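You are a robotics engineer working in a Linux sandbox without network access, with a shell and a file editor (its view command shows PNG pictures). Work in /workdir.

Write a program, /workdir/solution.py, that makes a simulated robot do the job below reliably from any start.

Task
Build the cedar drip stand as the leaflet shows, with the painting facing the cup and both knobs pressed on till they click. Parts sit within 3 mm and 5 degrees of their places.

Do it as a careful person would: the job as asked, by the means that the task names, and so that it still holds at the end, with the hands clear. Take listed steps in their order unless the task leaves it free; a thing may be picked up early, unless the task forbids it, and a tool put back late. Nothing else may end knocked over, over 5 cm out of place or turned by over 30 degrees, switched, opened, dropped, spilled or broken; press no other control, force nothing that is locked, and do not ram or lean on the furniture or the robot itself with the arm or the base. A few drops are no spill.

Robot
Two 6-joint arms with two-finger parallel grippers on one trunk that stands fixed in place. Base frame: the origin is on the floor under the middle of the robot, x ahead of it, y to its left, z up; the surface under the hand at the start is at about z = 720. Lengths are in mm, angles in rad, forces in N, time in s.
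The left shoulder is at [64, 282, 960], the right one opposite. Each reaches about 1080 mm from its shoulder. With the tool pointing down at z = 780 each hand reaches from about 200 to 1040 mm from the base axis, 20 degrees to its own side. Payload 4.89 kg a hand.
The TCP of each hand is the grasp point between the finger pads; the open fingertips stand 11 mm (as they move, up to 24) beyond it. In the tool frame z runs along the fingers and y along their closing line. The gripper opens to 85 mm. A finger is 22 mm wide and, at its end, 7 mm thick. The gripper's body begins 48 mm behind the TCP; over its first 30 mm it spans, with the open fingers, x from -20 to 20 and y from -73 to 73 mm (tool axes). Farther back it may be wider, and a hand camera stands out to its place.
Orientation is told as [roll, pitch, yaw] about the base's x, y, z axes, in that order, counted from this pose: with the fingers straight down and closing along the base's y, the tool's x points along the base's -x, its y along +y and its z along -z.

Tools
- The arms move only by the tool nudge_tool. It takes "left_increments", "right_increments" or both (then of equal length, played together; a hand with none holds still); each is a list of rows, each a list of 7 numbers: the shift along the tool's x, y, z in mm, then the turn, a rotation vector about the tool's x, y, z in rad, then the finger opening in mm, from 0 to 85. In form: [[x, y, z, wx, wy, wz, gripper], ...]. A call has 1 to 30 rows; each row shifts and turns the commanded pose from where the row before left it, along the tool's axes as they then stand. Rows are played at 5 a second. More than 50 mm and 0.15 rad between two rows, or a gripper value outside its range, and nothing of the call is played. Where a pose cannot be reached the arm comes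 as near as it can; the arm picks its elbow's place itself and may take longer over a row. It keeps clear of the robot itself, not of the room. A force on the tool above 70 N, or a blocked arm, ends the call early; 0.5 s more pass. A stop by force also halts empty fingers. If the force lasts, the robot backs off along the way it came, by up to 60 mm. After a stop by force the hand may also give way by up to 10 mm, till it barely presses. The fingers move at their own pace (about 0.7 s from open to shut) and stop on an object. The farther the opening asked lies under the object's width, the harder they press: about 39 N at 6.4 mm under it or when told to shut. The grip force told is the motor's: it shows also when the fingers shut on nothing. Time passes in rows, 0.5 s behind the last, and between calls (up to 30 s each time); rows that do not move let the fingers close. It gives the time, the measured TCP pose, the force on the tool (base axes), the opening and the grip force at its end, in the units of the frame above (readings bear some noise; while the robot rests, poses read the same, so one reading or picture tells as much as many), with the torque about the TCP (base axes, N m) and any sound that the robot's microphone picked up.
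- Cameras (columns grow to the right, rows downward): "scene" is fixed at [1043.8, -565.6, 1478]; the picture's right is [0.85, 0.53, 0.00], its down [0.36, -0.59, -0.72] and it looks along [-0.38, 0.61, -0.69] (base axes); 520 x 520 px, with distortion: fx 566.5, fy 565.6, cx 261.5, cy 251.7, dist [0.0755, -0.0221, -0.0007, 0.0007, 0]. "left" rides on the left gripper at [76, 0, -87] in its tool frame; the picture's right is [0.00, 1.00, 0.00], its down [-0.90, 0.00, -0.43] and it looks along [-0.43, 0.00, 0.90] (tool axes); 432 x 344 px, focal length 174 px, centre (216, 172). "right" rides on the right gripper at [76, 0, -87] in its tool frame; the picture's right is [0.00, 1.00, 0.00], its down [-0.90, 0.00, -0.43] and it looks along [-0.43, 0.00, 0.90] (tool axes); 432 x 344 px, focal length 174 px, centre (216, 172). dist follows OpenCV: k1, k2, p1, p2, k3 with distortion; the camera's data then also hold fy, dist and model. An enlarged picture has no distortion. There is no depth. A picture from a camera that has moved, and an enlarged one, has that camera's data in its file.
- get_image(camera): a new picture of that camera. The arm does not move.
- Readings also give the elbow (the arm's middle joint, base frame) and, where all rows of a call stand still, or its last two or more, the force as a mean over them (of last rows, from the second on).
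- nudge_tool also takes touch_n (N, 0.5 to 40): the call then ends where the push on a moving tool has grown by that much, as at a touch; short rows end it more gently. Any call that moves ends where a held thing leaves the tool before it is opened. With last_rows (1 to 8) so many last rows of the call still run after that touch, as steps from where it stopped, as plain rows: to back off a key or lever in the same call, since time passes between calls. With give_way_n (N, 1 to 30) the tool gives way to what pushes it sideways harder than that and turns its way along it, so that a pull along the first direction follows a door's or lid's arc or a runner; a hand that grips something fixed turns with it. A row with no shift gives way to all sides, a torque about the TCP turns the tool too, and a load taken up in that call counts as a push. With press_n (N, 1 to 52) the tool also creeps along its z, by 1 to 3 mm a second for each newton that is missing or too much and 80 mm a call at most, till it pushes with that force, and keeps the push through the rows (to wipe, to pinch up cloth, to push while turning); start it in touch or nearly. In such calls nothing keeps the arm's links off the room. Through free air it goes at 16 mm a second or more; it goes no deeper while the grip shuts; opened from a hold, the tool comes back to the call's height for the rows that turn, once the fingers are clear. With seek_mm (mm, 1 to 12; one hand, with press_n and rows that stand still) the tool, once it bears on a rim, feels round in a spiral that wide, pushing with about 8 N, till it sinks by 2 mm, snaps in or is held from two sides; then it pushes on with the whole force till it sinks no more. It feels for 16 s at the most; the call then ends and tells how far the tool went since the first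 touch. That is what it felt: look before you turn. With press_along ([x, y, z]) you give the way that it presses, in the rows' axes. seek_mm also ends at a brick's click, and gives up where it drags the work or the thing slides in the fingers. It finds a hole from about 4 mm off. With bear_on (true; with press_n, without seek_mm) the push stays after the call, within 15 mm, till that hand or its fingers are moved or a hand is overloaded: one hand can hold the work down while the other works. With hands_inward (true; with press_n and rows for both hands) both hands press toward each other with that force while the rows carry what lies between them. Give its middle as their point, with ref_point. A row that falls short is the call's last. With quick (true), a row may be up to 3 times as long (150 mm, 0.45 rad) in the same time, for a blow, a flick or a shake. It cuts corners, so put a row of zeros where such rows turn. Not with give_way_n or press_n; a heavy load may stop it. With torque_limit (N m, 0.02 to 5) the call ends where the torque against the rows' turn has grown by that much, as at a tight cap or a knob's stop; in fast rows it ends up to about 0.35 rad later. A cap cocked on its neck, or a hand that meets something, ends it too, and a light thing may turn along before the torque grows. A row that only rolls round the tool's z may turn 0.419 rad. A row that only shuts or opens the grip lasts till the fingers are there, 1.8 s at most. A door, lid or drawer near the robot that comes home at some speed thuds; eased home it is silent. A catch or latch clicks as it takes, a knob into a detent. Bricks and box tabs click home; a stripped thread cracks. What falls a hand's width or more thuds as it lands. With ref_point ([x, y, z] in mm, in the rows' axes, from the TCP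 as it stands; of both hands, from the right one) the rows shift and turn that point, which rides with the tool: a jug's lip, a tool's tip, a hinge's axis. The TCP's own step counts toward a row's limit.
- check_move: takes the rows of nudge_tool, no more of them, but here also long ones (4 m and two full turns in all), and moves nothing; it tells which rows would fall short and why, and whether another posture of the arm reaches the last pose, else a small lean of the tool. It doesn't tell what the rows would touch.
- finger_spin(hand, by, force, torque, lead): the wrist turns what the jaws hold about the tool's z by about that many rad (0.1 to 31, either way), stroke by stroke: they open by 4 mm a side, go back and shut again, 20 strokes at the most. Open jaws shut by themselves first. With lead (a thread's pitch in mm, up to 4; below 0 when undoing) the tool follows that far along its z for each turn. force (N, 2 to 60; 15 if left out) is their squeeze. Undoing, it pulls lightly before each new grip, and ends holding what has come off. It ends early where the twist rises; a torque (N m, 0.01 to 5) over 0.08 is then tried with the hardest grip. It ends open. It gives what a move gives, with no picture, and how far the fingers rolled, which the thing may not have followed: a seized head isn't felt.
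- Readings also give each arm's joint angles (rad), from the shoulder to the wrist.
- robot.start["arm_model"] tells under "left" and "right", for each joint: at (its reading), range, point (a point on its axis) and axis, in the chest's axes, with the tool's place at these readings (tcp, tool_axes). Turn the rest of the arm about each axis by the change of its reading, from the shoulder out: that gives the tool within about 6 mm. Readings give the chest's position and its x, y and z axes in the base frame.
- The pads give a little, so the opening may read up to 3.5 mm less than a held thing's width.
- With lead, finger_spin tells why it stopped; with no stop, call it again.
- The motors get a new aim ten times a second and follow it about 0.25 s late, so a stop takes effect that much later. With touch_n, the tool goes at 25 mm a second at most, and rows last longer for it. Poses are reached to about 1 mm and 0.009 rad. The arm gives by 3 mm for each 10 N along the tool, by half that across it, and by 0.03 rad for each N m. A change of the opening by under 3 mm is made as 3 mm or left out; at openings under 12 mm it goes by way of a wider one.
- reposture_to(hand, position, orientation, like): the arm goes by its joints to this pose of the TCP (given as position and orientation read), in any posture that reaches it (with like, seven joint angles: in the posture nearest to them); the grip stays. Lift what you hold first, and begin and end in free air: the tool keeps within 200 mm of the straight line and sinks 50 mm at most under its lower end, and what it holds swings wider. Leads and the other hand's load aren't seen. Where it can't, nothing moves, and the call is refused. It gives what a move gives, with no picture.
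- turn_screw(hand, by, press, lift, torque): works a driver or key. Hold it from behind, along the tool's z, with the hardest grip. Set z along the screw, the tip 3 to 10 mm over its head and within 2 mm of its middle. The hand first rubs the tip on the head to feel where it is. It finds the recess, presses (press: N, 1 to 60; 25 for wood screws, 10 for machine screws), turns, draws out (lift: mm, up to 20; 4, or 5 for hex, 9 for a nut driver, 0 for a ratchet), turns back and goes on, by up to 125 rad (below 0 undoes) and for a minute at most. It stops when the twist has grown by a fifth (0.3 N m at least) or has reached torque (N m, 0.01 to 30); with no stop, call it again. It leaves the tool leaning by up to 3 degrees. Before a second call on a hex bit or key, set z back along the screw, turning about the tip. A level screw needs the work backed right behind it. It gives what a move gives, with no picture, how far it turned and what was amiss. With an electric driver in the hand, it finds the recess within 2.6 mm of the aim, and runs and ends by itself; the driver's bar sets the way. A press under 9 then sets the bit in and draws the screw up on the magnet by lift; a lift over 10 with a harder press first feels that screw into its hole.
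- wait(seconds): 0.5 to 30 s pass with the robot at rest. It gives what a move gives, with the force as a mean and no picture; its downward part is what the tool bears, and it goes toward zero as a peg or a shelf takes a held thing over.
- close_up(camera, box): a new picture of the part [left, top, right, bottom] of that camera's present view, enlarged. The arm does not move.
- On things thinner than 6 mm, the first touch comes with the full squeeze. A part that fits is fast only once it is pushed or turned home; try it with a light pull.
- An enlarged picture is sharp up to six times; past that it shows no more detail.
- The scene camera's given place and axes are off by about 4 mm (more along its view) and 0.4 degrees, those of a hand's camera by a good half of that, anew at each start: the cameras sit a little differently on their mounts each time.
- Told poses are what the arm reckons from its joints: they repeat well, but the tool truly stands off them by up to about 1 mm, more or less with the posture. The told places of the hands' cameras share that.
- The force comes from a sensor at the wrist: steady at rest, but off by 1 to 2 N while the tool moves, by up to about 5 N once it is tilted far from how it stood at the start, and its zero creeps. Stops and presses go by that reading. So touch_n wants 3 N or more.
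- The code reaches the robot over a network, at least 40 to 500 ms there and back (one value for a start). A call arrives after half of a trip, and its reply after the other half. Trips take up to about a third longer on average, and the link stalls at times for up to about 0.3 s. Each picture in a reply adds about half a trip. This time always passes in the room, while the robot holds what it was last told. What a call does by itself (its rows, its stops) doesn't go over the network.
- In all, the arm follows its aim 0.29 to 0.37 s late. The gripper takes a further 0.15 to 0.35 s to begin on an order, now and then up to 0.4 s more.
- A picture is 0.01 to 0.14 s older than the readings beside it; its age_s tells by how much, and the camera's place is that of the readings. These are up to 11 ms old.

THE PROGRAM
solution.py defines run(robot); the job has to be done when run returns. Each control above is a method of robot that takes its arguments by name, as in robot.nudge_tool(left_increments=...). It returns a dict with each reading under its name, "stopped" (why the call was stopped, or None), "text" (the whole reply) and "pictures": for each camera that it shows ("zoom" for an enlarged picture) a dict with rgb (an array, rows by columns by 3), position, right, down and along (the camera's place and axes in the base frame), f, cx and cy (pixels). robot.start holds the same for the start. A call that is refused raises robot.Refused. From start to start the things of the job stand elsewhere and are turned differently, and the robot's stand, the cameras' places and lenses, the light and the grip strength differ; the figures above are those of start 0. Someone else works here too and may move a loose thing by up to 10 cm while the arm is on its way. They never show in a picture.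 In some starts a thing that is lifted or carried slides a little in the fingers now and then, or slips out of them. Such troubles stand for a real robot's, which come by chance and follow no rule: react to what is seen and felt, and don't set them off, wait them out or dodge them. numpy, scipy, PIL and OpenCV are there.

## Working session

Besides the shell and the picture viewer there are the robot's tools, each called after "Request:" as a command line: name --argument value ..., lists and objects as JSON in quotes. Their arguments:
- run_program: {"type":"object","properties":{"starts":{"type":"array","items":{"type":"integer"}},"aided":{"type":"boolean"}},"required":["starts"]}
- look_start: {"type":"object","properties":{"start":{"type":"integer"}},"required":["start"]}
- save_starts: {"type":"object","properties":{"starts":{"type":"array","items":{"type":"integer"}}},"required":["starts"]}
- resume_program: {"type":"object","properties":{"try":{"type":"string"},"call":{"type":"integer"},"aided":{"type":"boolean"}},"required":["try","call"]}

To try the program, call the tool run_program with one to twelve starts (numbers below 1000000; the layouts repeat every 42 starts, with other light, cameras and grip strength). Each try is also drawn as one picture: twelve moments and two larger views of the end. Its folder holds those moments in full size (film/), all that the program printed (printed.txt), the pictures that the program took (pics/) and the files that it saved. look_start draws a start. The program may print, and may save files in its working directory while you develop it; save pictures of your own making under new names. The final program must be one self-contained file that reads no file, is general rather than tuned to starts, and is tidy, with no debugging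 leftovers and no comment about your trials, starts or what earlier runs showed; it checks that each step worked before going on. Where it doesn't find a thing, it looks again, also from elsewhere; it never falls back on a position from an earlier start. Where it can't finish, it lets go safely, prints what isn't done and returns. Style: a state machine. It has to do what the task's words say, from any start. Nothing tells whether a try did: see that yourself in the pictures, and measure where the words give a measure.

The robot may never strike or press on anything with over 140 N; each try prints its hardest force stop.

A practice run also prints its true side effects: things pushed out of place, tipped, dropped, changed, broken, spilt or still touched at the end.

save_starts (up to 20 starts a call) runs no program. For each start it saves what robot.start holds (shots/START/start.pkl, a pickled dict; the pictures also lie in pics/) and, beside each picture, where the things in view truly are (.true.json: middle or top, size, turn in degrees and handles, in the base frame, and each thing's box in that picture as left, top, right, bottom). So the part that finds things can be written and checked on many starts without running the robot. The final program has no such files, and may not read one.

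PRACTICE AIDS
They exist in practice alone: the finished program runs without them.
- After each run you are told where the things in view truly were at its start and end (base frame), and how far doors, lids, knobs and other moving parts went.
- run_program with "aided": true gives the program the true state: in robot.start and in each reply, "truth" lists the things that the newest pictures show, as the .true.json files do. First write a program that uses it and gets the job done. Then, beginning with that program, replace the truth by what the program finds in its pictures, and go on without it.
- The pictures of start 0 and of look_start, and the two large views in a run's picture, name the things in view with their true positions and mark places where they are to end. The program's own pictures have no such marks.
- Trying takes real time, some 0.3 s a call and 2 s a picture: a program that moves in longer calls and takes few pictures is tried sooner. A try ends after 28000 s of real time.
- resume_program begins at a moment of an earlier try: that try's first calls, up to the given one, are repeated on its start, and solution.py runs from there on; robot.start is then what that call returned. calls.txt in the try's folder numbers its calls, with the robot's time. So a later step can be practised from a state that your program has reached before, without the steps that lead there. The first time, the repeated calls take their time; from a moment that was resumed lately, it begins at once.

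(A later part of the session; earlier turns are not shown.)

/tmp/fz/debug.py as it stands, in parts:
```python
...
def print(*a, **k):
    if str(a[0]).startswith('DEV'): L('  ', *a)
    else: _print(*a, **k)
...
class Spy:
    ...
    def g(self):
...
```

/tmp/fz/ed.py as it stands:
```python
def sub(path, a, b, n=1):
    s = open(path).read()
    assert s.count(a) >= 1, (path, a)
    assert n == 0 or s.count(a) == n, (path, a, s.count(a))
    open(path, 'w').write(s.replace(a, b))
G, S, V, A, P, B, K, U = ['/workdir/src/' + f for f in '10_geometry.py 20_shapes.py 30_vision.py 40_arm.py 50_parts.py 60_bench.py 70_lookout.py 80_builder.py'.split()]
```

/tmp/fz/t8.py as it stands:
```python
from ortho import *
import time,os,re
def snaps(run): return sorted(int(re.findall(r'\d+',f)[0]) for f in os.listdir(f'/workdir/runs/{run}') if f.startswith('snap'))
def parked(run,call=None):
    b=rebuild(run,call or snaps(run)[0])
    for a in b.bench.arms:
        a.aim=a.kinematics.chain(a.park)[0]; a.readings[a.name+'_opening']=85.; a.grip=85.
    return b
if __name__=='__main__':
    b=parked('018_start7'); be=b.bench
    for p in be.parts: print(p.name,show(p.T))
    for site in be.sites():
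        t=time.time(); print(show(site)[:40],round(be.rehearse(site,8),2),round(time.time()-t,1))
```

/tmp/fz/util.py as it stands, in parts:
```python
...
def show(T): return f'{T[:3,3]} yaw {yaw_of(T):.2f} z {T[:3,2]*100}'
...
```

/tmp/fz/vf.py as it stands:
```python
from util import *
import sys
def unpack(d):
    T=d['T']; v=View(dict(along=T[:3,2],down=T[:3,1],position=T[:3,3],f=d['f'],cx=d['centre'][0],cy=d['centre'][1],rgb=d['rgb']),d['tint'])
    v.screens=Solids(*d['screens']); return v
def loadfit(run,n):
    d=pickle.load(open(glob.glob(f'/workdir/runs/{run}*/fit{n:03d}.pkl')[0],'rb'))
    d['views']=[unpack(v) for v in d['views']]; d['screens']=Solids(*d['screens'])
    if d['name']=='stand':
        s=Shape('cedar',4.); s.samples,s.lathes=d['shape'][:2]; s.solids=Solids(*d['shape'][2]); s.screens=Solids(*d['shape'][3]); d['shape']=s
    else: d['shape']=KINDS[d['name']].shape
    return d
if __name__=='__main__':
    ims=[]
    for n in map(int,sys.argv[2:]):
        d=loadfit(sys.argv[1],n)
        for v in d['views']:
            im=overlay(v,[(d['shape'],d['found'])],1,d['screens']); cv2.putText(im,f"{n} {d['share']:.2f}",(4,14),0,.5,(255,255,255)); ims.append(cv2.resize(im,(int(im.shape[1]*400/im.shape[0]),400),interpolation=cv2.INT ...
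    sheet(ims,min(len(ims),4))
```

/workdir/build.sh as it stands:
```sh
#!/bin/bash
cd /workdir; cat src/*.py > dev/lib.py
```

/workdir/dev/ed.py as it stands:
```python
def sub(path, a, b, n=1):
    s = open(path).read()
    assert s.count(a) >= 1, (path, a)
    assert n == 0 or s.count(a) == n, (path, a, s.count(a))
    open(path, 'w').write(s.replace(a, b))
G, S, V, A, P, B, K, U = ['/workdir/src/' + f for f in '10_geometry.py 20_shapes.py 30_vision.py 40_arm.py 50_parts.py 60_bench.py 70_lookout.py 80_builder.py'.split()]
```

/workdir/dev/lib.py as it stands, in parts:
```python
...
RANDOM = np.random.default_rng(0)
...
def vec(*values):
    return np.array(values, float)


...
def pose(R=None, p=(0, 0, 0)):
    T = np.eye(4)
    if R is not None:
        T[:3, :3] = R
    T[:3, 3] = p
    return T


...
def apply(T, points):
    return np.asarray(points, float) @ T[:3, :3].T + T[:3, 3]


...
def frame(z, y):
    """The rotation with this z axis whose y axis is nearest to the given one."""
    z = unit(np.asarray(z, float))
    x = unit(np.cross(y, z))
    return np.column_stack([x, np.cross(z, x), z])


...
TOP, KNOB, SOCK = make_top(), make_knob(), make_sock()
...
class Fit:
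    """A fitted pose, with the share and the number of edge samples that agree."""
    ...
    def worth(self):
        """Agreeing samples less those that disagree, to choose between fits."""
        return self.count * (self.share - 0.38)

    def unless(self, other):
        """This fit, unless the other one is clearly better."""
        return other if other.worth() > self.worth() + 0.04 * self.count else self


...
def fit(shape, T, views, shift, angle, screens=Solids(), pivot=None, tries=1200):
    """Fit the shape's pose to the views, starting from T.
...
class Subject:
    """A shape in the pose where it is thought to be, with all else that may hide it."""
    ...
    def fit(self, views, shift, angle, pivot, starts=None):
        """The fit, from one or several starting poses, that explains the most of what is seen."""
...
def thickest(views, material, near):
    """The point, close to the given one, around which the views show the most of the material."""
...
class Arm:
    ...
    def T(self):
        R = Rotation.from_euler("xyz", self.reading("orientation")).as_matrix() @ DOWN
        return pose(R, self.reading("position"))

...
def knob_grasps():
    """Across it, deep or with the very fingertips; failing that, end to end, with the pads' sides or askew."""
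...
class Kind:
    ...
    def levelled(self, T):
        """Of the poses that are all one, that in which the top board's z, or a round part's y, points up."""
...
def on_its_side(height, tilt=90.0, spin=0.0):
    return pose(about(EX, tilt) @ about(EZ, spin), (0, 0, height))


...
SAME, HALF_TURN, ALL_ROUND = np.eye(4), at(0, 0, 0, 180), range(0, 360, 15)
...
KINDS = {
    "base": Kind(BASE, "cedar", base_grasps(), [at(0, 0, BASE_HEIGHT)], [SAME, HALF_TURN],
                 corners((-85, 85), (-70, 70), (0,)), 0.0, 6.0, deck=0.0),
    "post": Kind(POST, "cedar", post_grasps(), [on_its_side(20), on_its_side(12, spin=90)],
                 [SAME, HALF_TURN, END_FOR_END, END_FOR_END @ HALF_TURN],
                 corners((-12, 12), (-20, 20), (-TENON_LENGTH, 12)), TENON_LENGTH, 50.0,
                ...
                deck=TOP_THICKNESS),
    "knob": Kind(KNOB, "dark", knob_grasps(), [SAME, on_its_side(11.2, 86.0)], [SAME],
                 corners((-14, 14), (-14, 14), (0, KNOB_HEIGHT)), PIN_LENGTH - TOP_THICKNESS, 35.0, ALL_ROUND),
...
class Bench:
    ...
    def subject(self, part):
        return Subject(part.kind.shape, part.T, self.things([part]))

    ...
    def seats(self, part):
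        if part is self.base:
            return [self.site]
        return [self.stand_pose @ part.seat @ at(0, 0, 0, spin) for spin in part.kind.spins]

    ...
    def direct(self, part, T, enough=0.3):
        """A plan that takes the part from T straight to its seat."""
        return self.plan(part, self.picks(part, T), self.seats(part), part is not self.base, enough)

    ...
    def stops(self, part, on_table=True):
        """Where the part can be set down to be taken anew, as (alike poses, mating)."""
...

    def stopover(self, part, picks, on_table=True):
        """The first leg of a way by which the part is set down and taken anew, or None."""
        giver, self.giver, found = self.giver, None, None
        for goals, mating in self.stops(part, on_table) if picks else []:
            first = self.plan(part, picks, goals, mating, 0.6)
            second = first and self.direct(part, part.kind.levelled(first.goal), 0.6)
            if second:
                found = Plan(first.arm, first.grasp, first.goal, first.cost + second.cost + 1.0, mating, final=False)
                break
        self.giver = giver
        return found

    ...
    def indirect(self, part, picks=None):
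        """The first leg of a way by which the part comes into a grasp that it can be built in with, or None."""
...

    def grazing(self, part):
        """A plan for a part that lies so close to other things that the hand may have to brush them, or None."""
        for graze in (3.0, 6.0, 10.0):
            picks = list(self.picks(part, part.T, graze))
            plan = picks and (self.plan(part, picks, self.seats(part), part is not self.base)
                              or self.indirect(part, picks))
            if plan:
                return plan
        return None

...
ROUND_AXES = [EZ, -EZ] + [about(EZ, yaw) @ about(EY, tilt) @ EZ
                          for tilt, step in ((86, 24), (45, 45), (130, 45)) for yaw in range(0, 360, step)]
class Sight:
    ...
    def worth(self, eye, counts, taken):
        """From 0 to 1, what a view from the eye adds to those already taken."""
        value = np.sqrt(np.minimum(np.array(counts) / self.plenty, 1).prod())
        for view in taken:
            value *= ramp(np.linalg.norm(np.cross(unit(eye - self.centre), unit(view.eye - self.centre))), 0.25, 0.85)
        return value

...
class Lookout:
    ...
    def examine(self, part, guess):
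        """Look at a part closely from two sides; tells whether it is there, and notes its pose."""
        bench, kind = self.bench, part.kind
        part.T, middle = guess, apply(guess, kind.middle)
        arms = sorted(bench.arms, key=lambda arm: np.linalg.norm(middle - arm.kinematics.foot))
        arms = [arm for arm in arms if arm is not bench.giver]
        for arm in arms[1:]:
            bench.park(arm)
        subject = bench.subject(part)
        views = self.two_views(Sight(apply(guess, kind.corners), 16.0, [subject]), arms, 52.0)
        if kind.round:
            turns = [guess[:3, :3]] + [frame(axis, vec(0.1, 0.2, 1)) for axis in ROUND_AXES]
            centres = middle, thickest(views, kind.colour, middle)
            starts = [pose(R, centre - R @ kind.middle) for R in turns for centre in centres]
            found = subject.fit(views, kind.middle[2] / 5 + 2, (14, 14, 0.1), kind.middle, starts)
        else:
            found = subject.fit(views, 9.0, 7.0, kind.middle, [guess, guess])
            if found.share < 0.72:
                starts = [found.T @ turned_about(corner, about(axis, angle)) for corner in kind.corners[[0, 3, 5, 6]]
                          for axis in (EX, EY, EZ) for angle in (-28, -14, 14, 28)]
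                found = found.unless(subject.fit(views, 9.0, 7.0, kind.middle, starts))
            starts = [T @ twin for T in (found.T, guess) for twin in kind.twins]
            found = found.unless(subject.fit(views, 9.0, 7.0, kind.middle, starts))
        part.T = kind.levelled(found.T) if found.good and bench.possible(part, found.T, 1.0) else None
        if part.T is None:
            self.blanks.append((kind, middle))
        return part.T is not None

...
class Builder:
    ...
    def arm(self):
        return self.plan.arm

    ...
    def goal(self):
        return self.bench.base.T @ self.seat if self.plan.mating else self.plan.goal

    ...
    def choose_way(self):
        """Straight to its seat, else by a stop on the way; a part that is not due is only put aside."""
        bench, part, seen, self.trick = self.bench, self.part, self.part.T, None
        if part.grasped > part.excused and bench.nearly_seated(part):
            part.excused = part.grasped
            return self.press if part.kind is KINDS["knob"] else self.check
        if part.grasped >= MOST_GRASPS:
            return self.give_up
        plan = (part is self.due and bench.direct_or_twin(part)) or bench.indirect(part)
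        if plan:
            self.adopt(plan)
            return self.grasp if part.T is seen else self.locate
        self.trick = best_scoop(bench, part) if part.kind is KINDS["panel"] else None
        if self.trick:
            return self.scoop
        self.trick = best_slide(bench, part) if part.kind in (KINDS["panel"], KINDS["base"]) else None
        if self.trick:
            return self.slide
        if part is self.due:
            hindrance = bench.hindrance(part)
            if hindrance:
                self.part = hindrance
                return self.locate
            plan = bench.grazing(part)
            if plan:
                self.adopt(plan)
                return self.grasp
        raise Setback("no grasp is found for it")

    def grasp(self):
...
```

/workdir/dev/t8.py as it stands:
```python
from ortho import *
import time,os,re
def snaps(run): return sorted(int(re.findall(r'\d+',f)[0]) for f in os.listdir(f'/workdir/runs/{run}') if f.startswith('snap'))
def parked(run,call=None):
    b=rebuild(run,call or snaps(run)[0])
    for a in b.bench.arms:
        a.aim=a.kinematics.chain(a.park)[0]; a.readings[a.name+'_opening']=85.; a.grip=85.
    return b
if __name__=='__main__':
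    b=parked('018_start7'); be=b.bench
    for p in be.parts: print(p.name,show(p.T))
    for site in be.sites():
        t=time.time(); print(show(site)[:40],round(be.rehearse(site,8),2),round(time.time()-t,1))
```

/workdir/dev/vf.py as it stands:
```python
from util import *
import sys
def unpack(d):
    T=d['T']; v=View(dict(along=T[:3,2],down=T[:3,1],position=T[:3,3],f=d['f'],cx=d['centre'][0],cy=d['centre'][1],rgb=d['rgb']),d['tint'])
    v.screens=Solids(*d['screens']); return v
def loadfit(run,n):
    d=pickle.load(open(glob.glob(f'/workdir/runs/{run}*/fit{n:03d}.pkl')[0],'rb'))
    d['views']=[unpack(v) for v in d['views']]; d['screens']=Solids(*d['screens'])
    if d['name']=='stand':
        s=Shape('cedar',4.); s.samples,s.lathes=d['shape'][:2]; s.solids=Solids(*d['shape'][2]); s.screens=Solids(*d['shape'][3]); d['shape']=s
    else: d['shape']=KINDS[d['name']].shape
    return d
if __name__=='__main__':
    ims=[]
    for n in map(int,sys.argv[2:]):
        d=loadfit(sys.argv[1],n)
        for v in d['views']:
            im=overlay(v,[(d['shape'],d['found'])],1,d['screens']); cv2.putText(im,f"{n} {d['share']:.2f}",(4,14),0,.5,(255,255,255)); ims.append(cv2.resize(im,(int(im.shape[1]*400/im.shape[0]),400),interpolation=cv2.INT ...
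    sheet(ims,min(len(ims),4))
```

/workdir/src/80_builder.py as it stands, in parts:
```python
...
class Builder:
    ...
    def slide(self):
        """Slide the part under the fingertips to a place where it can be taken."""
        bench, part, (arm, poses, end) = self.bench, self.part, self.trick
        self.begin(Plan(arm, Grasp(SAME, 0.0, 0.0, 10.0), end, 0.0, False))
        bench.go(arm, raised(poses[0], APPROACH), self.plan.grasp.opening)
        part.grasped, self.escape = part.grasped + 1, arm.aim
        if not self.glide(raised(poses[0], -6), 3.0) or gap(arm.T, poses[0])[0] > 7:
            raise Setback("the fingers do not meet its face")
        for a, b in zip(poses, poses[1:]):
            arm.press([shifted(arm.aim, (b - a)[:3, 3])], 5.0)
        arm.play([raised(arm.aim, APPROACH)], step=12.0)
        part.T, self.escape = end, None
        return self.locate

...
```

View /workdir/pics/m.png

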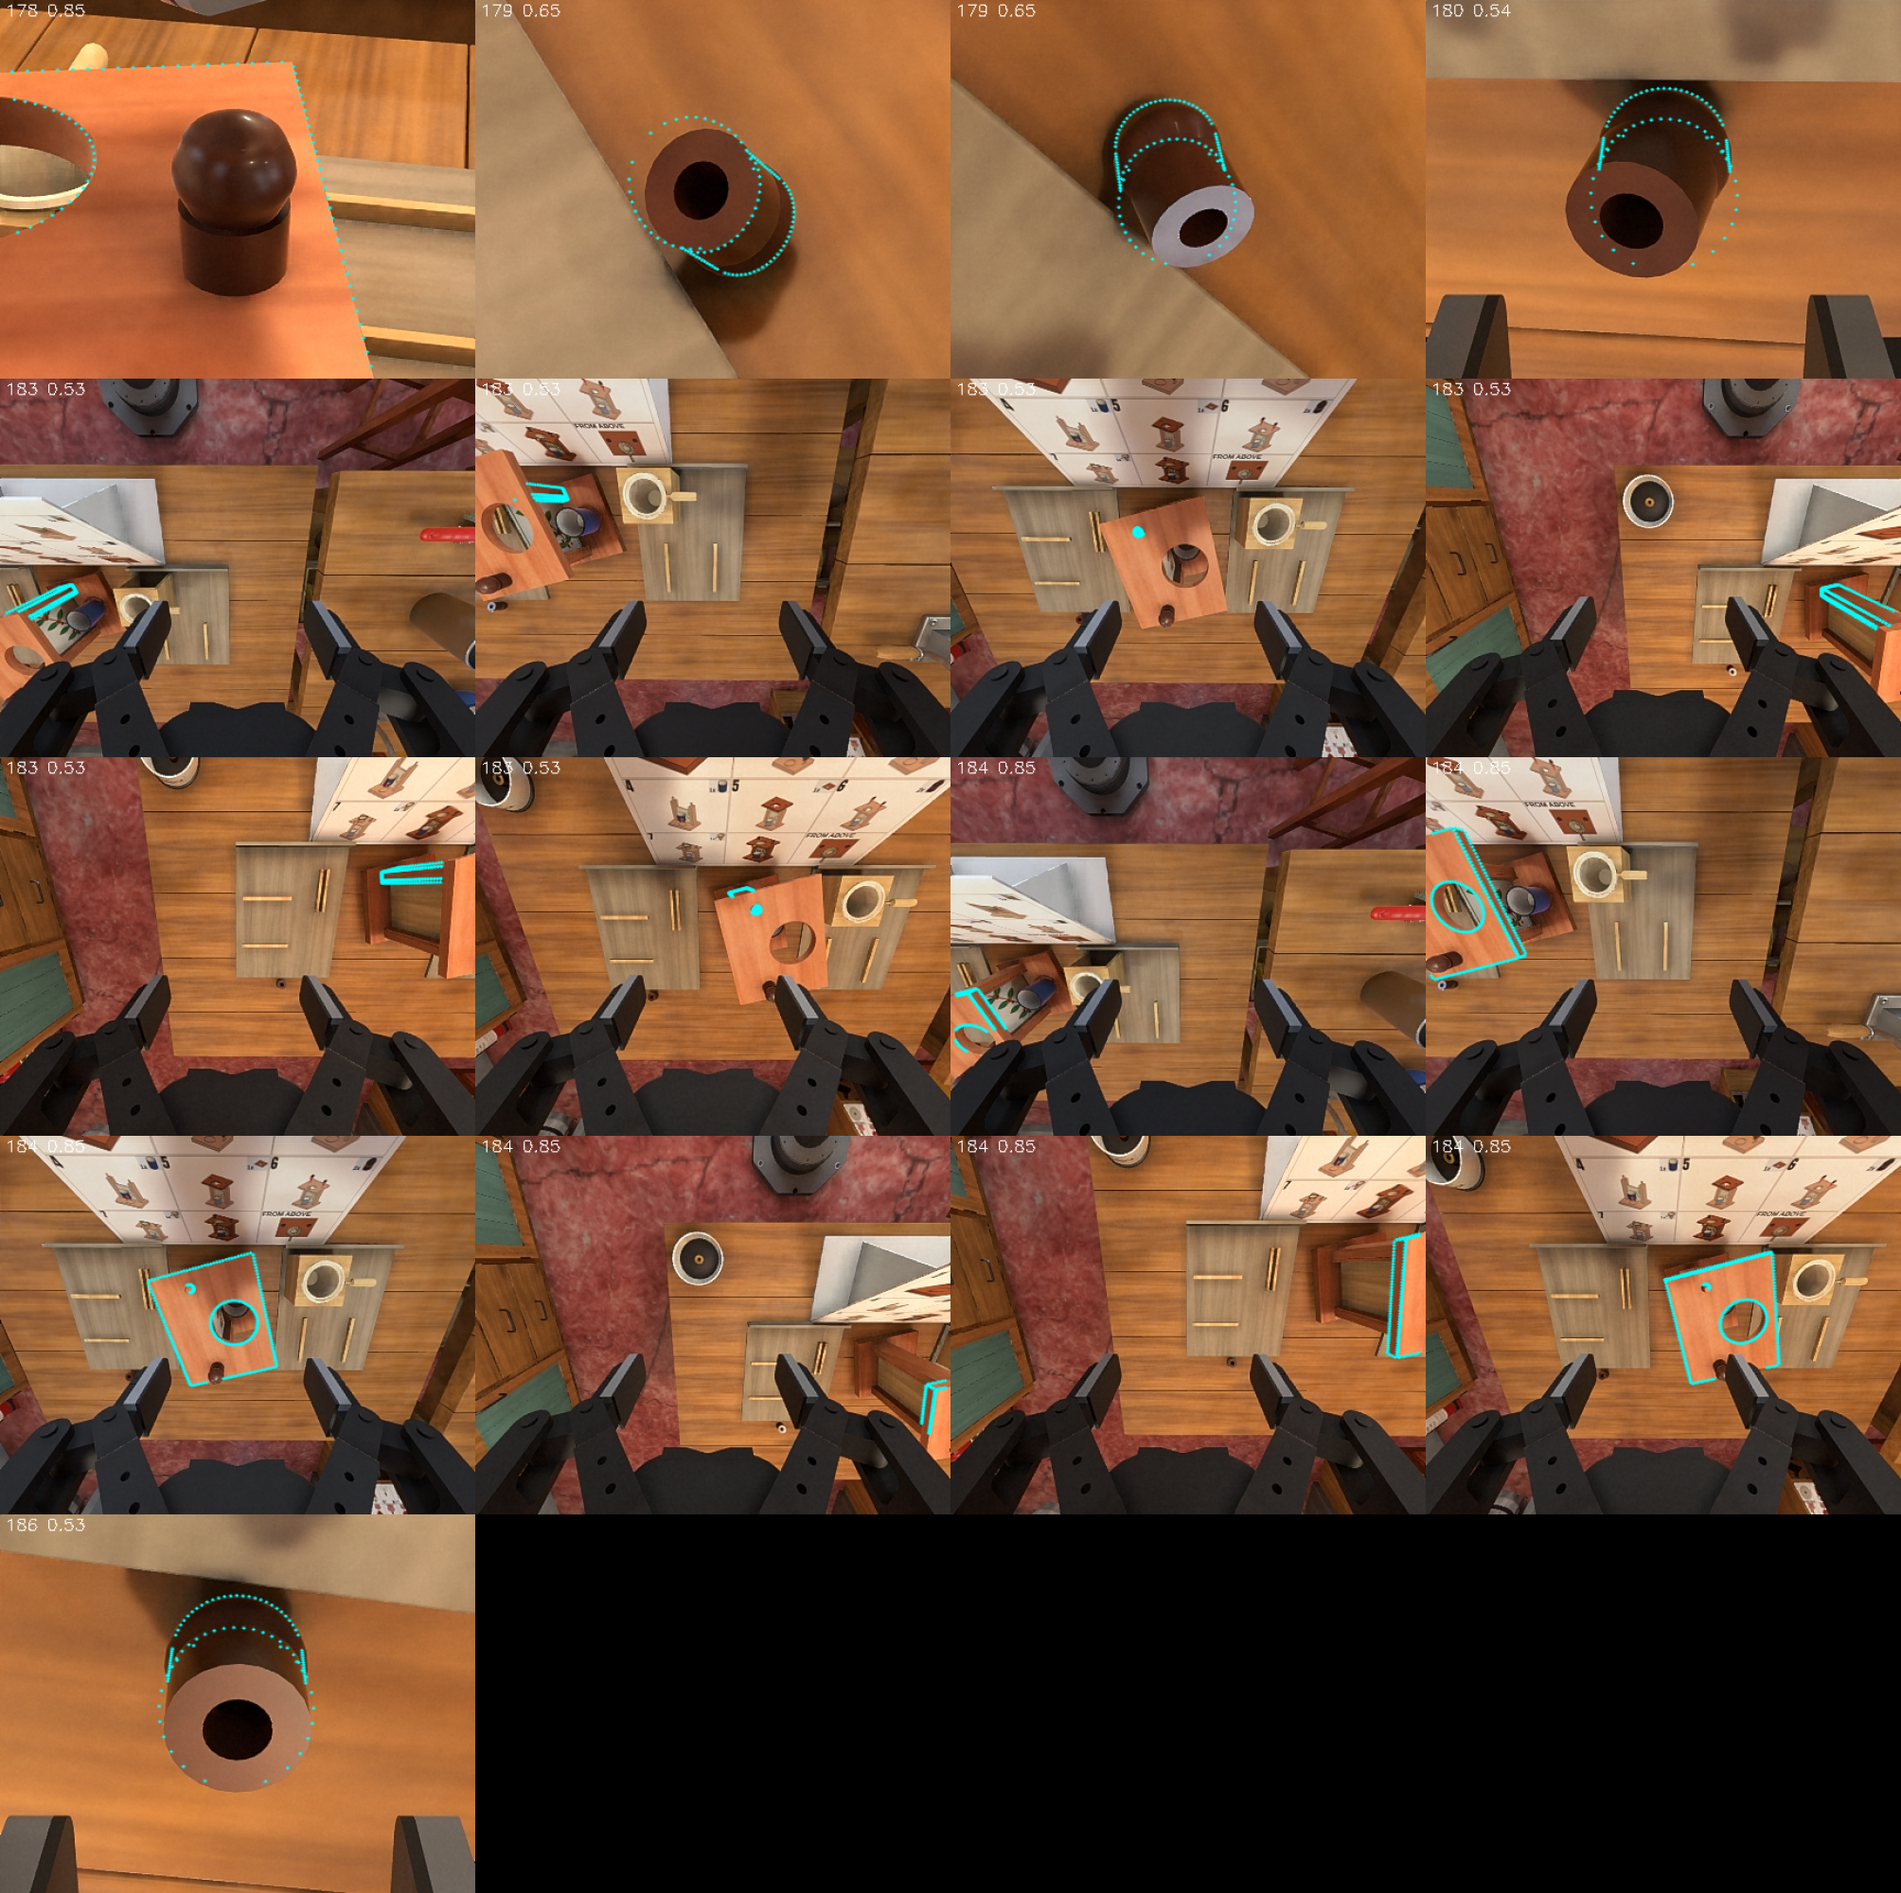

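```bash
cd /workdir/dev; grep "fit#.* knob" ../runs/036_start69/log.txt | cut -c1-140 | head -24; grep "fit#" ../runs/036_start69/log.txt | sed -n '176,190p' | cut -c1-100
```

```text
   fit#2 knob views 2 share 0.90 n 327 moved [-2.66 -1.29  7.61] [79.9  25.18 11.97] 4.1s
   fit#3 knob views 2 share 0.63 n 209 moved [-6.47  1.43  8.51] [  8.16 -21.17 -26.32] 4.0s
   fit#148 knob views 2 share 0.96 n 320 moved [-0.36 -0.71  0.45] [ -0.09   0.24 -10.14] 4.4s
   fit#149 knob views 1 share 0.96 n 102 moved [ 0.38  0.07 -0.2 ] [0.03 0.01 0.  ] 0.0s
   fit#150 knob views 1 share 0.98 n 55 moved [ 0.3  -0.62  0.26] [ 0.19 -0.21  0.  ] 0.0s
   fit#151 knob views 1 share 0.98 n 60 moved [ 0.18 -0.97 -0.08] [ 0.69 -0.5  -0.  ] 0.1s
   fit#157 knob views 2 share 0.91 n 154 moved [ 0.73 -0.97  0.25] [-0.22 -0.43  0.  ] 0.0s
   fit#158 knob views 2 share 0.94 n 150 moved [ 0.22 -1.26  0.56] [ 0.4  -0.93 -0.  ] 0.2s
   fit#164 knob views 2 share 0.95 n 104 moved [-0.66  0.18  0.13] [ 0.14 -0.21 -0.  ] 0.0s
   fit#165 knob views 2 share 0.97 n 105 moved [-0.51 -0.34  0.75] [ 1.16 -0.2  -0.21] 0.3s
   fit#166 knob views 2 share 0.96 n 104 moved [-0.59  0.2   0.11] [ 0.07 -0.08  0.  ] 0.0s
   fit#169 knob views 2 share 0.94 n 215 moved [-0.19 -0.41  2.01] [-0.36  0.01  0.  ] 0.1s
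   fit#175 knob views 1 share 0.96 n 113 moved [-0.46 -1.21  0.35] [-0.12 -0.23  0.  ] 0.0s
   fit#179 knob views 2 share 0.65 n 208 moved [-1.65  2.54  0.31] [ -6.9  -15.49 -77.07] 3.2s
   fit#180 knob views 1 share 0.54 n 93 moved [-0.35  0.2   0.13] [ 0.01 -0.    0.  ] 0.0s
   fit#185 knob views 2 share 0.63 n 185 moved [ 2.57  1.58 -0.26] [-7.97 14.07  0.03] 4.0s
   fit#186 knob views 1 share 0.53 n 93 moved [0.25 0.02 0.04] [ 0.01 -0.01  0.  ] 0.0s
   fit#191 knob views 2 share 0.64 n 382 moved [ 0.99 -2.28 -6.62] [  80.   -158.12   19.63] 3.9s
   fit#196 knob views 2 share 0.93 n 382 moved [-2.49  1.24  0.1 ] [-6.53 -7.13 27.07] 3.8s
   fit#201 knob views 2 share 0.91 n 349 moved [-0.25  0.29 -0.19] [-0.4   0.04 -0.  ] 4.2s
   fit#206 knob views 2 share 0.96 n 382 moved [ 0.27 -0.75 -0.09] [ 0.26  0.16 -0.  ] 4.2s
   fit#211 knob views 2 share 0.82 n 364 moved [0.65 0.68 0.65] [-0.32 -0.1  -0.  ] 4.2s
   fit#216 knob views 2 share 0.94 n 377 moved [-0.67 -0.31 -0.53] [ 0.48 -0.23  0.  ] 3.9s
   fit#221 knob views 2 share 0.81 n 382 moved [-0.23  0.04 -0.28] [-0.04  0.39  0.  ] 4.1s
   fit#176 post views 1 share 0.00 n 0 moved [ 0.  0. -0.] [0. 0. 0.] 0.0s
   fit#177 post views 1 share 0.00 n 0 moved [ 0.  0. -0.] [0. 0. 0.] 0.0s
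   fit#178 top views 1 share 0.85 n 75 moved [-0.02 -0.12 -0.08] [-0.   -0.04  0.  ] 0.0s
   fit#179 knob views 2 share 0.65 n 208 moved [-1.65  2.54  0.31] [ -6.9  -15.49 -77.07] 3.2s
   fit#180 knob views 1 share 0.54 n 93 moved [-0.35  0.2   0.13] [ 0.01 -0.    0.  ] 0.0s
   fit#181 base views 6 share 0.71 n 1104 moved [ 0.19 -1.83 -0.75] [ 0.01  0.13 -0.28] 0.2s
   fit#182 post views 6 share 0.60 n 494 moved [ 0.2  -2.82 -0.02] [ 0.   -0.03 -0.1 ] 0.2s
   fit#183 post views 6 share 0.53 n 859 moved [-0.3   1.99 -0.5 ] [ 0.03 -0.05 -0.12] 0.2s
   fit#184 top views 6 share 0.85 n 1136 moved [-0.38 -1.66 -0.39] [ 0.31  0.13 -0.13] 0.2s
   fit#185 knob views 2 share 0.63 n 185 moved [ 2.57  1.58 -0.26] [-7.97 14.07  0.03] 4.0s
   fit#186 knob views 1 share 0.53 n 93 moved [0.25 0.02 0.04] [ 0.01 -0.01  0.  ] 0.0s
   fit#187 base views 6 share 0.76 n 1062 moved [ 0.65 -2.14 -1.05] [-0.05  0.23 -0.17] 0.2s
   fit#188 post views 6 share 0.57 n 476 moved [ 0.19 -3.02  0.04] [-0.   -0.06 -0.12] 0.2s
   fit#189 post views 6 share 0.50 n 738 moved [-0.26  2.01 -1.03] [ 0.32  0.1  -0.11] 0.2s
   fit#190 top views 6 share 0.87 n 1064 moved [-0.4  -1.96 -0.43] [ 0.13  0.3  -0.12] 0.2s
```

```bash
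cd /workdir/dev; sed -i 's/arm.press(\[shifted(arm.aim, (b - a)\[:3, 3\])\], 5.0)/arm.press([shifted(arm.aim, (b - a)[:3, 3])], 10.0)/' ../src/80_builder.py; ../build.sh; cat > /tmp/a.py <<'E'
from t8 import *
run='036_start69'
true=loadfit(run,206)['found']; kind=KINDS['knob']
print(show(true), apply(true,kind.middle))
for n in (3,179,185,191):
    d=loadfit(run,n); s=Subject(KNOB,d['T'],d['screens']); v=d['views']
    f=s.fit(v,2.,(4,4,.1),kind.middle,[true]); print(n,'from true',round(f.share,2),f.count,round(f.worth()),'guess mid',apply(d['T'],kind.middle),'thick',thickest(v,'dark',apply(d['T'],kind.middle)), 'found mid', apply(d['found'],kind.middle))
    c=apply(d['found'],kind.middle)
    for sh,an,N in ((5.2,14,100),(4,10,100),(3,10,100)):
      ok=0; t=time.time()
      for rep in range(4):
        starts=[pose(R,c+RANDOM.normal(size=3)*2-R@kind.middle) for R in Rotation.random(N,RANDOM).as_matrix()]
        f=s.fit(v,sh,(an,an,.1),kind.middle,starts); ok+=f.T[:3,2]@true[:3,2]>.99
      print('   ',sh,an,N,ok,round((time.time()-t)/4,1))
b=parked(run,[c for c in snaps(run) if c>400][0]); be=b.bench; p=be.parts[7]; p.T=kind.levelled(true)
picks=list(be.picks(p,p.T)); print(len(picks),[(a.name,round(c,1),g.T[:3,2].round(2)) for a,g,c in picks[:6]])
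E
PYTHONPATH=.:$PYTHONPATH python /tmp/a.py
```

```text
[ 997.35 -215.99  750.18] yaw -179.99 z [ 39.84   6.05 -91.52] [1003.72 -215.02  735.53]
3 from true 0.82 385 169 guess mid [1008.   -216.    732.83] thick [1000.5  -211.5   740.33] found mid [1001.53 -214.57  741.34]
    5.2 14 100 4 5.4
    4 10 100 3 5.2
    3 10 100 3 5.0
179 from true 0.75 383 143 guess mid [1001.53 -214.57  741.34] thick [1003.03 -210.07  736.84] found mid [ 999.84 -212.05  741.12]
    5.2 14 100 2 5.5
    4 10 100 3 5.4
    3 10 100 0 5.3
185 from true 0.77 373 145 guess mid [ 999.84 -212.05  741.12] thick [ 999.84 -213.55  741.12] found mid [1000.28 -214.99  741.72]
    5.2 14 100 3 5.8
    4 10 100 3 5.6
    3 10 100 2 5.2
191 from true 0.94 381 214 guess mid [1000.28 -214.99  741.72] thick [1000.28 -214.99  743.22] found mid [1001.41 -215.78  734.78]
    5.2 14 100 4 5.7
    4 10 100 3 5.2
    3 10 100 3 5.0
27 [('right', np.float64(4.5), array([-0.42,  0.  ,  0.91])), ('right', np.float64(4.9), array([-0.42,  0.  ,  0.91])), ('right', np.float64(5.1), array([-0.41, -0.11,  0.91])), ('right', np.float64(5.1), array([-0.41, -0.11,  0.91])), ('right', np.float64(4.9), array([-0.41,  0.11,  0.91])), ('right', np.float64(4.9), array([-0.,  0.,  1.]))]
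```

```bash
cd /workdir/dev; cat > /tmp/e1.py <<'E'
from ed import *
sub(P,'knob_grasps(), [SAME, on_its_side(11.2, 86.0)], [SAME],','knob_grasps(), [SAME, on_its_side(11.2, 86.0), on_its_side(24.7, 130.0)], [SAME],')
sub(K,'''            turns = [guess[:3, :3]] + [frame(axis, vec(0.1, 0.2, 1)) for axis in ROUND_AXES]
            centres = middle, thickest(views, kind.colour, middle)
            starts = [pose(R, centre - R @ kind.middle) for R in turns for centre in centres]
            found = subject.fit(views, kind.middle[2] / 5 + 2, (14, 14, 0.1), kind.middle, starts)
''','''            turns = [guess[:3, :3]] + [frame(axis, vec(0.1, 0.2, 1)) for axis in ROUND_AXES]
            found, tries = Fit(guess), itertools.product(turns, (middle, thickest(views, kind.colour, middle)))
            for _ in range(5):
                starts = [pose(R, centre - R @ kind.middle) for R, centre in tries]
                found = found.unless(subject.fit(views, kind.middle[2] / 5 + 2, (14, 14, 0.1), kind.middle, starts))
                if not 0.45 < found.share < 0.85:
                    break
                centres = RANDOM.normal(apply(found.T, kind.middle), 3.0, (100, 3))
                tries = zip(Rotation.random(100, RANDOM).as_matrix(), centres)
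''')
sub(B,'''    def stopover(self, part, picks, on_table=True):
        """The first leg of a way by which the part is set down and taken anew, or None."""
        giver, self.giver, found = self.giver, None, None
        for goals, mating in self.stops(part, on_table) if picks else []:
            first = self.plan(part, picks, goals, mating, 0.6)
            second = first and self.direct(part, part.kind.levelled(first.goal), 0.6)
''','''    def stopover(self, part, picks, on_table=True, last=True):
        """The first leg of a way by which the part is set down and taken anew, or None.

        If it is to be the `last` stop, the part has to get from there straight to its seat.
        """
        giver, self.giver, found = self.giver, None, None
        for goals, mating in self.stops(part, on_table) if picks else []:
            first = self.plan(part, picks, goals, mating, 0.6)
            second = first and (self.direct(part, part.kind.levelled(first.goal), 0.6) if last else first)
''')
sub(B,'''    def grazing(self, part):
        """A plan for a part that lies so close to other things that the hand may have to brush them, or None."""
        for graze in (3.0, 6.0, 10.0):
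            picks = list(self.picks(part, part.T, graze))
            plan = picks and (self.plan(part, picks, self.seats(part), part is not self.base)
                              or self.indirect(part, picks))
''','''    def makeshift(self, part):
        """A plan that at least takes the part to a better place, the hand brushing past things if need be; or None."""
        for graze in (0.0, 3.0, 6.0, 10.0):
            picks = list(self.picks(part, part.T, graze))
            plan = picks and (self.plan(part, picks, self.seats(part), part is not self.base)
                              or (graze and self.indirect(part, picks)) or self.stopover(part, picks, last=False))
''')
sub(U,'bench.grazing(part)','bench.makeshift(part)')
E
PYTHONPATH=.:$PYTHONPATH python /tmp/e1.py; ../build.sh; cat > /tmp/a.py <<'E'
from t8 import *
run='036_start69'
true=loadfit(run,206)['found']; kind=KINDS['knob']
b=parked(run,[c for c in snaps(run) if c>400][0]); be=b.bench; p=be.parts[7]; p.T=kind.levelled(true)
t=time.time(); pl=be.indirect(p); print(pl and (pl.arm.name,pl.cost,show(pl.goal),show(pl.goal@pl.grasp.T)),time.time()-t)
E
PYTHONPATH=.:$PYTHONPATH python /tmp/a.py; grep -n "== align \[top" ../runs/036_start36/log.txt | head -3; grep -v "^   fit#.* \(post\|top\) views [12] share 0.00" ../runs/036_start36/log.txt | sed -n '/== align \[top/,/SETBACK/p' | head -60 | cut -c1-150
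```

```text
('right', np.float64(8.718979393058452), '[ 852.   -219.74  752.7 ] yaw -90.00 z [  0.   -76.6  -64.28]', '[ 852.   -225.5   758.35] yaw -90.00 z [ -0.   -42.26 -90.63]') 1.2503552436828613
461:== align [top board] call 310 cpu 234
513:== align [top board] call 346 cpu 242
532:== align [top board] call 362 cpu 245
== align [top board] call 310 cpu 234
  312 t=933.1 nudge l n=26  p=[ 654.4   61.2 1062.9] F=[1.4 0.5 2.7] o=73.0  
  314 t=938.0 nudge l n=15  p=[ 535.8  -82.1 1062.3] F=[ 2.8 -3.2  2.1] o=73.0  
   fit#129 stand views 1 share 0.59 n 627 moved [2.58 1.75 0.13] [-0.02 -0.03 -1.3 ] 0.1s
   fit#130 stand views 1 share 0.62 n 546 moved [0.84 2.77 0.19] [-0.01  0.13  0.09] 0.1s
   fit#131 post views 2 share 0.59 n 652 moved [-0.03  0.03 -0.02] [ 0.02 -0.07 -0.06] 0.1s
   fit#132 post views 2 share 0.64 n 522 moved [-0.18 -0.02  0.05] [-0.1   0.05  0.11] 0.1s
   fit#133 top views 2 share 0.84 n 850 moved [ 1.01  2.06 -2.66] [ 0.37 -0.06 -0.11] 0.1s
   fit#134 top views 2 share 0.84 n 850 moved [ 1.02  2.16 -2.68] [ 0.38 -0.06 -0.13] 0.7s
  316 t=940.8 nudge r n=1  p=[ 746.8 -145.2  982.7] F=[ 0.  -1.  -2.1] o=60.8  
  317 t=943.1 nudge r n=7 {'touch_n': 5.0} p=[ 747.4 -145.9  956.1] F=[-0.4 -1.  -1.5] o=60.8  
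   DEV short 35.3
  320 t=952.0 nudge l n=30  p=[ 571.    -5.5 1204.4] F=[-0.3  1.   0.4] o=73.0  
  321 t=958.5 nudge l n=28  p=[779.4  19.7 942.4] F=[-1.2  1.9  0.4] o=73.0  
   fit#135 stand views 1 share 0.72 n 156 moved [-0.7  -0.08  0.02] [-0.01  0.01  0.01] 0.1s
   fit#136 stand views 1 share 0.59 n 197 moved [ 1.64 -3.5  -0.06] [-0.03  0.05 -0.37] 0.1s
   fit#137 post views 2 share 0.64 n 180 moved [ 0.    0.07 -0.2 ] [0.   0.08 0.04] 0.1s
   fit#138 post views 2 share 0.55 n 208 moved [-0.03 -0.07  0.01] [-0.05  0.04 -0.01] 0.1s
   fit#139 top views 2 share 0.72 n 519 moved [-3.08  1.52 -1.29] [-0.36  0.58  0.92] 0.1s
   fit#140 top views 2 share 0.72 n 520 moved [-3.15  1.54 -1.32] [-0.37  0.61  0.98] 0.5s
   fit#141 top views 2 share 0.70 n 517 moved [-0.32 -0.39  0.37] [ 0.    0.14 -0.17] 0.1s
== insert [top board] call 322 cpu 240
  323 t=960.9 nudge r n=1  p=[ 747.7 -145.8  949.1] F=[-0.2 -1.4 -2. ] o=60.8  
  324 t=962.0 nudge r n=1  p=[ 747.7 -145.8  949.2] F=[-0.4 -1.6 -1.6] o=60.8  
  325 t=963.1 nudge r n=1  p=[ 748.5 -146.6  948.8] F=[-0.4 -1.3 -2.2] o=60.8  
  326 t=964.2 nudge r n=1  p=[ 747.6 -145.6  948.9] F=[-0.1 -0.9 -2.3] o=60.8  
  327 t=965.3 nudge r n=1  p=[ 747.5 -145.6  948.4] F=[ 0.  -1.2 -2. ] o=60.8  
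  328 t=966.4 nudge r n=1  p=[ 748.5 -146.3  948.9] F=[ 0.1 -1.  -1.7] o=60.8  
  329 t=968.3 nudge r n=14 {'touch_n': 6.0} p=[ 748.4 -145.9  942.8] F=[ 0.1 -0.9  0.8] o=60.8 stopped in row 6 (right hand): the force on the tool ch
   DEV short 22.8
  330 t=970.0 nudge r n=12 {'touch_n': 10.0} p=[ 748.5 -145.3  942.5] F=[ 0.7 -1.   0.2] o=60.8 stopped in row 5 (right hand): the force on the tool c
   DEV short 22.5
  331 t=971.9 nudge r n=11 {'touch_n': 15.0} p=[ 748.5 -145.8  941.3] F=[ 0.5 -0.5 -1.5] o=61.1 stopped in row 5 (right hand): the force on the tool c
   DEV short 21.4
  332 t=973.7 nudge r n=4  p=[ 748.4 -145.9  955.5] F=[ 1.1 -0.1 -3.9] o=61.1  
  335 t=982.8 nudge l n=30  p=[ 531.2  -11.  1221.5] F=[ 1.8 -2.3  2. ] o=73.0  
  336 t=986.7 nudge l n=15  p=[ 577.8  -68.7 1033.6] F=[ 2.5 -2.8  2.5] o=73.0  
   fit#142 stand views 1 share 0.15 n 236 moved [ 0.25 -3.52 -0.06] [-0.03  0.01 -0.35] 0.1s
   fit#143 stand views 1 share 0.19 n 409 moved [-1.34 -2.1  -0.03] [-0.03  0.08 -0.1 ] 0.1s
!! SETBACK the stand is not where it was
== align [top board] call 346 cpu 242
  348 t=1019.5 nudge l n=25  p=[ 783.7   59.4 1061.2] F=[-1.   2.2  0.6] o=84.8  
  350 t=1027.7 nudge l n=30  p=[ 545.6  -24.8 1170. ] F=[ 1.9 -0.7  2.2] o=84.8  
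  351 t=1031.4 nudge l n=14  p=[ 542.8  -49.5 1054.4] F=[ 2.4 -1.5  2.8] o=84.8  
   fit#147 stand views 1 share 0.19 n 637 moved [-5.46 -6.98 -0.13] [ 0.02  0.07 -0.91] 0.1s
   fit#148 stand views 1 share 0.36 n 580 moved [ 2.17 -2.69  0.12] [-0.07 -0.12  0.65] 0.1s
!! SETBACK the stand is not where it was
== align [top board] call 362 cpu 245
  364 t=1060.8 nudge l n=15  p=[ 695.    25.2 1110.6] F=[0.6 1.3 2. ] o=84.8  
  366 t=1068.9 nudge l n=29  p=[ 554.9  -45.8 1102.5] F=[ 2.7 -3.8  1.6] o=84.8  
   fit#152 stand views 1 share 0.18 n 439 moved [ 2.77 -6.83 -0.02] [ 0.02  0.05 -1.54] 0.1s
   fit#153 stand views 1 share 0.31 n 437 moved [ 7.51 -0.48 -0.09] [ 0.   -0.02 -1.17] 0.1s
!! SETBACK the stand is not where it was
== align [top board] call 407 cpu 263
  409 t=1190.7 nudge l n=19  p=[ 736.4  -18.1 1140.9] F=[-0.2  1.7  0.8] o=30.1  
  411 t=1198.6 nudge l n=30  p=[ 533.9  -11.9 1130.3] F=[ 2.3 -2.   2.6] o=30.1  
  412 t=1200.5 nudge l n=4  p=[ 559.   -24.7 1061.3] F=[ 1.9 -1.9  3.5] o=30.1  
   fit#172 stand views 1 share 0.35 n 611 moved [11.48 -3.13 -0.03] [ 0.1   0.04 -1.19] 0.1s
   fit#173 stand views 1 share 0.32 n 568 moved [10.9   2.47  0.03] [-0.   -0.02 -2.01] 0.1s
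!! SETBACK the stand is not where it was
```

```bash
cd /workdir/dev; python vf.py 036_start36 129 130 135 136 141 142 143
```

```text
(no output)
```

View /workdir/pics/m.png

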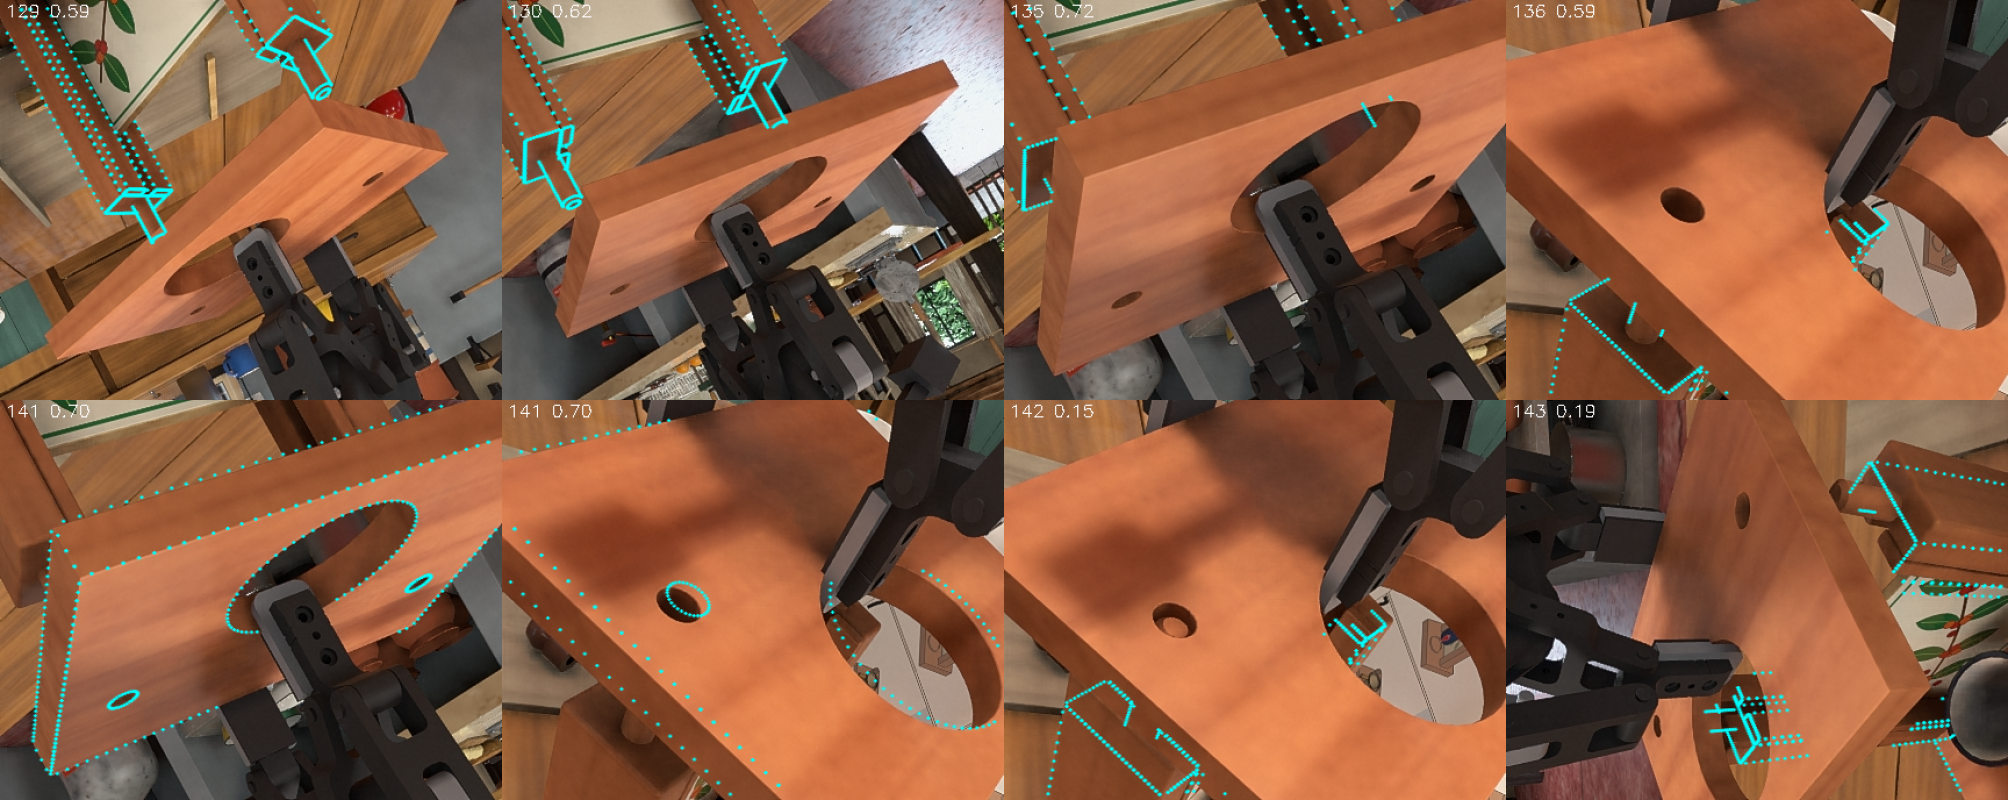

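```bash
cd /workdir/dev; cat > /tmp/a.py <<'E'
import re,glob,numpy as np,collections
np.set_printoptions(suppress=True,precision=1)
out=collections.defaultdict(list)
for f in sorted(glob.glob('/workdir/runs/03[0-6]_*/log.txt')):
    t=open(f).read()
    for m in re.finditer(r'== align \[([^\]]*)\][^\n]*\n(.*?)(?=== (?:release|recover|carry|give_up))',t,re.S):
        name,body=m.groups()
        if '== insert' not in body: continue
        first=body.split('== insert')[0]; ins=body.count('== insert')
        if 'DEV short' not in first: continue
        rough,fine=first.split('DEV short')[0],first.split('DEV short')[-1]
        k=name.split()[-1] if name!='top board' else 'top'
        g=lambda s,k:[(float(a),int(n),np.array(b.split(),float)) for a,n,b in re.findall(r'fit#\d+ %s views \d share (\S+) n (\d+) moved \[([^\]]*)\]'%k,s)]
        sh=re.findall(r'DEV short (\S+)',body.split('== insert')[1])
        out[k].append((f.split('/')[-2],g(rough,k)[-1],g(fine,k)[-2 if k!='panel' else -3],[x for x in g(fine,'stand')],ins,sh))
for k,v in out.items():
    print(k,len(v),'retries',sum(x[4]>1 for x in v),'fine move xy',np.percentile([np.hypot(*x[2][2][:2]) for x in v],[50,80,95,100]))
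for x in out['top']: print(x[0],x[1][0],'|',x[2][0],x[2][2],'| st',[(a,n,round(float(np.hypot(*m[:2])),1)) for a,n,m in x[3]],x[4],x[5])
E
python /tmp/a.py
```

```text
post 25 retries 0 fine move xy [1.3 2.  2.4 3.4]
panel 11 retries 0 fine move xy [0.6 0.9 1.5 1.6]
cup 11 retries 0 fine move xy [0.8 1.3 1.4 1.4]
top 12 retries 1 fine move xy [1.3 2.3 3.  3.5]
knob 18 retries 1 fine move xy [0.6 0.9 1.5 2. ]
sock 8 retries 0 fine move xy [0.6 1.  1.7 2. ]
035_start26 0.85 | 0.89 [0.8 0.1 0.2] | st [(0.62, 210, 0.1), (0.57, 555, 0.1)] 1 ['0.3']
035_start28 0.79 | 0.81 [-0.5 -0.6 -0.2] | st [(0.47, 317, 1.6), (0.65, 336, 1.3)] 1 ['-0.3']
035_start29 0.69 | 0.83 [-1.9 -1.3  0.3] | st [(0.71, 186, 1.8), (0.59, 477, 0.9)] 1 ['0.3']
035_start30 0.7 | 0.95 [ 0.8 -2.4 -0.9] | st [(0.51, 289, 1.1), (0.58, 602, 3.4)] 1 ['0.2']
035_start67 0.92 | 0.71 [ 0.3  1.6 -0.6] | st [(0.65, 235, 0.9), (0.58, 313, 1.2)] 2 ['25.4']
036_start109 0.94 | 0.86 [-1.5  1.3 -0.3] | st [(0.68, 224, 1.1), (0.52, 397, 0.3)] 1 ['-0.2']
036_start31 0.88 | 0.97 [-0.4  1.3 -0.8] | st [(0.53, 364, 0.3), (0.63, 248, 1.2)] 1 ['-0.9']
036_start32 0.82 | 0.83 [ 0.5 -0.5 -0.8] | st [(0.46, 334, 1.4), (0.49, 394, 0.8)] 1 ['0.0']
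036_start33 0.8 | 0.81 [ 0.1  1.  -0.8] | st [(0.48, 311, 2.4), (0.61, 446, 0.9)] 1 ['-0.4']
036_start36 0.84 | 0.72 [-3.1  1.5 -1.3] | st [(0.72, 156, 0.7), (0.59, 197, 3.9)] 1 ['22.8', '22.5', '21.4']
036_start36 0.71 | 0.99 [-0.2 -0.3  0.6] | st [(0.65, 215, 0.3), (0.12, 60, 1.0)] 1 ['0.8']
036_start69 0.87 | 0.91 [ 1.1 -0.7 -0.9] | st [(0.72, 299, 1.1), (0.64, 539, 0.9)] 1 ['0.2']
```

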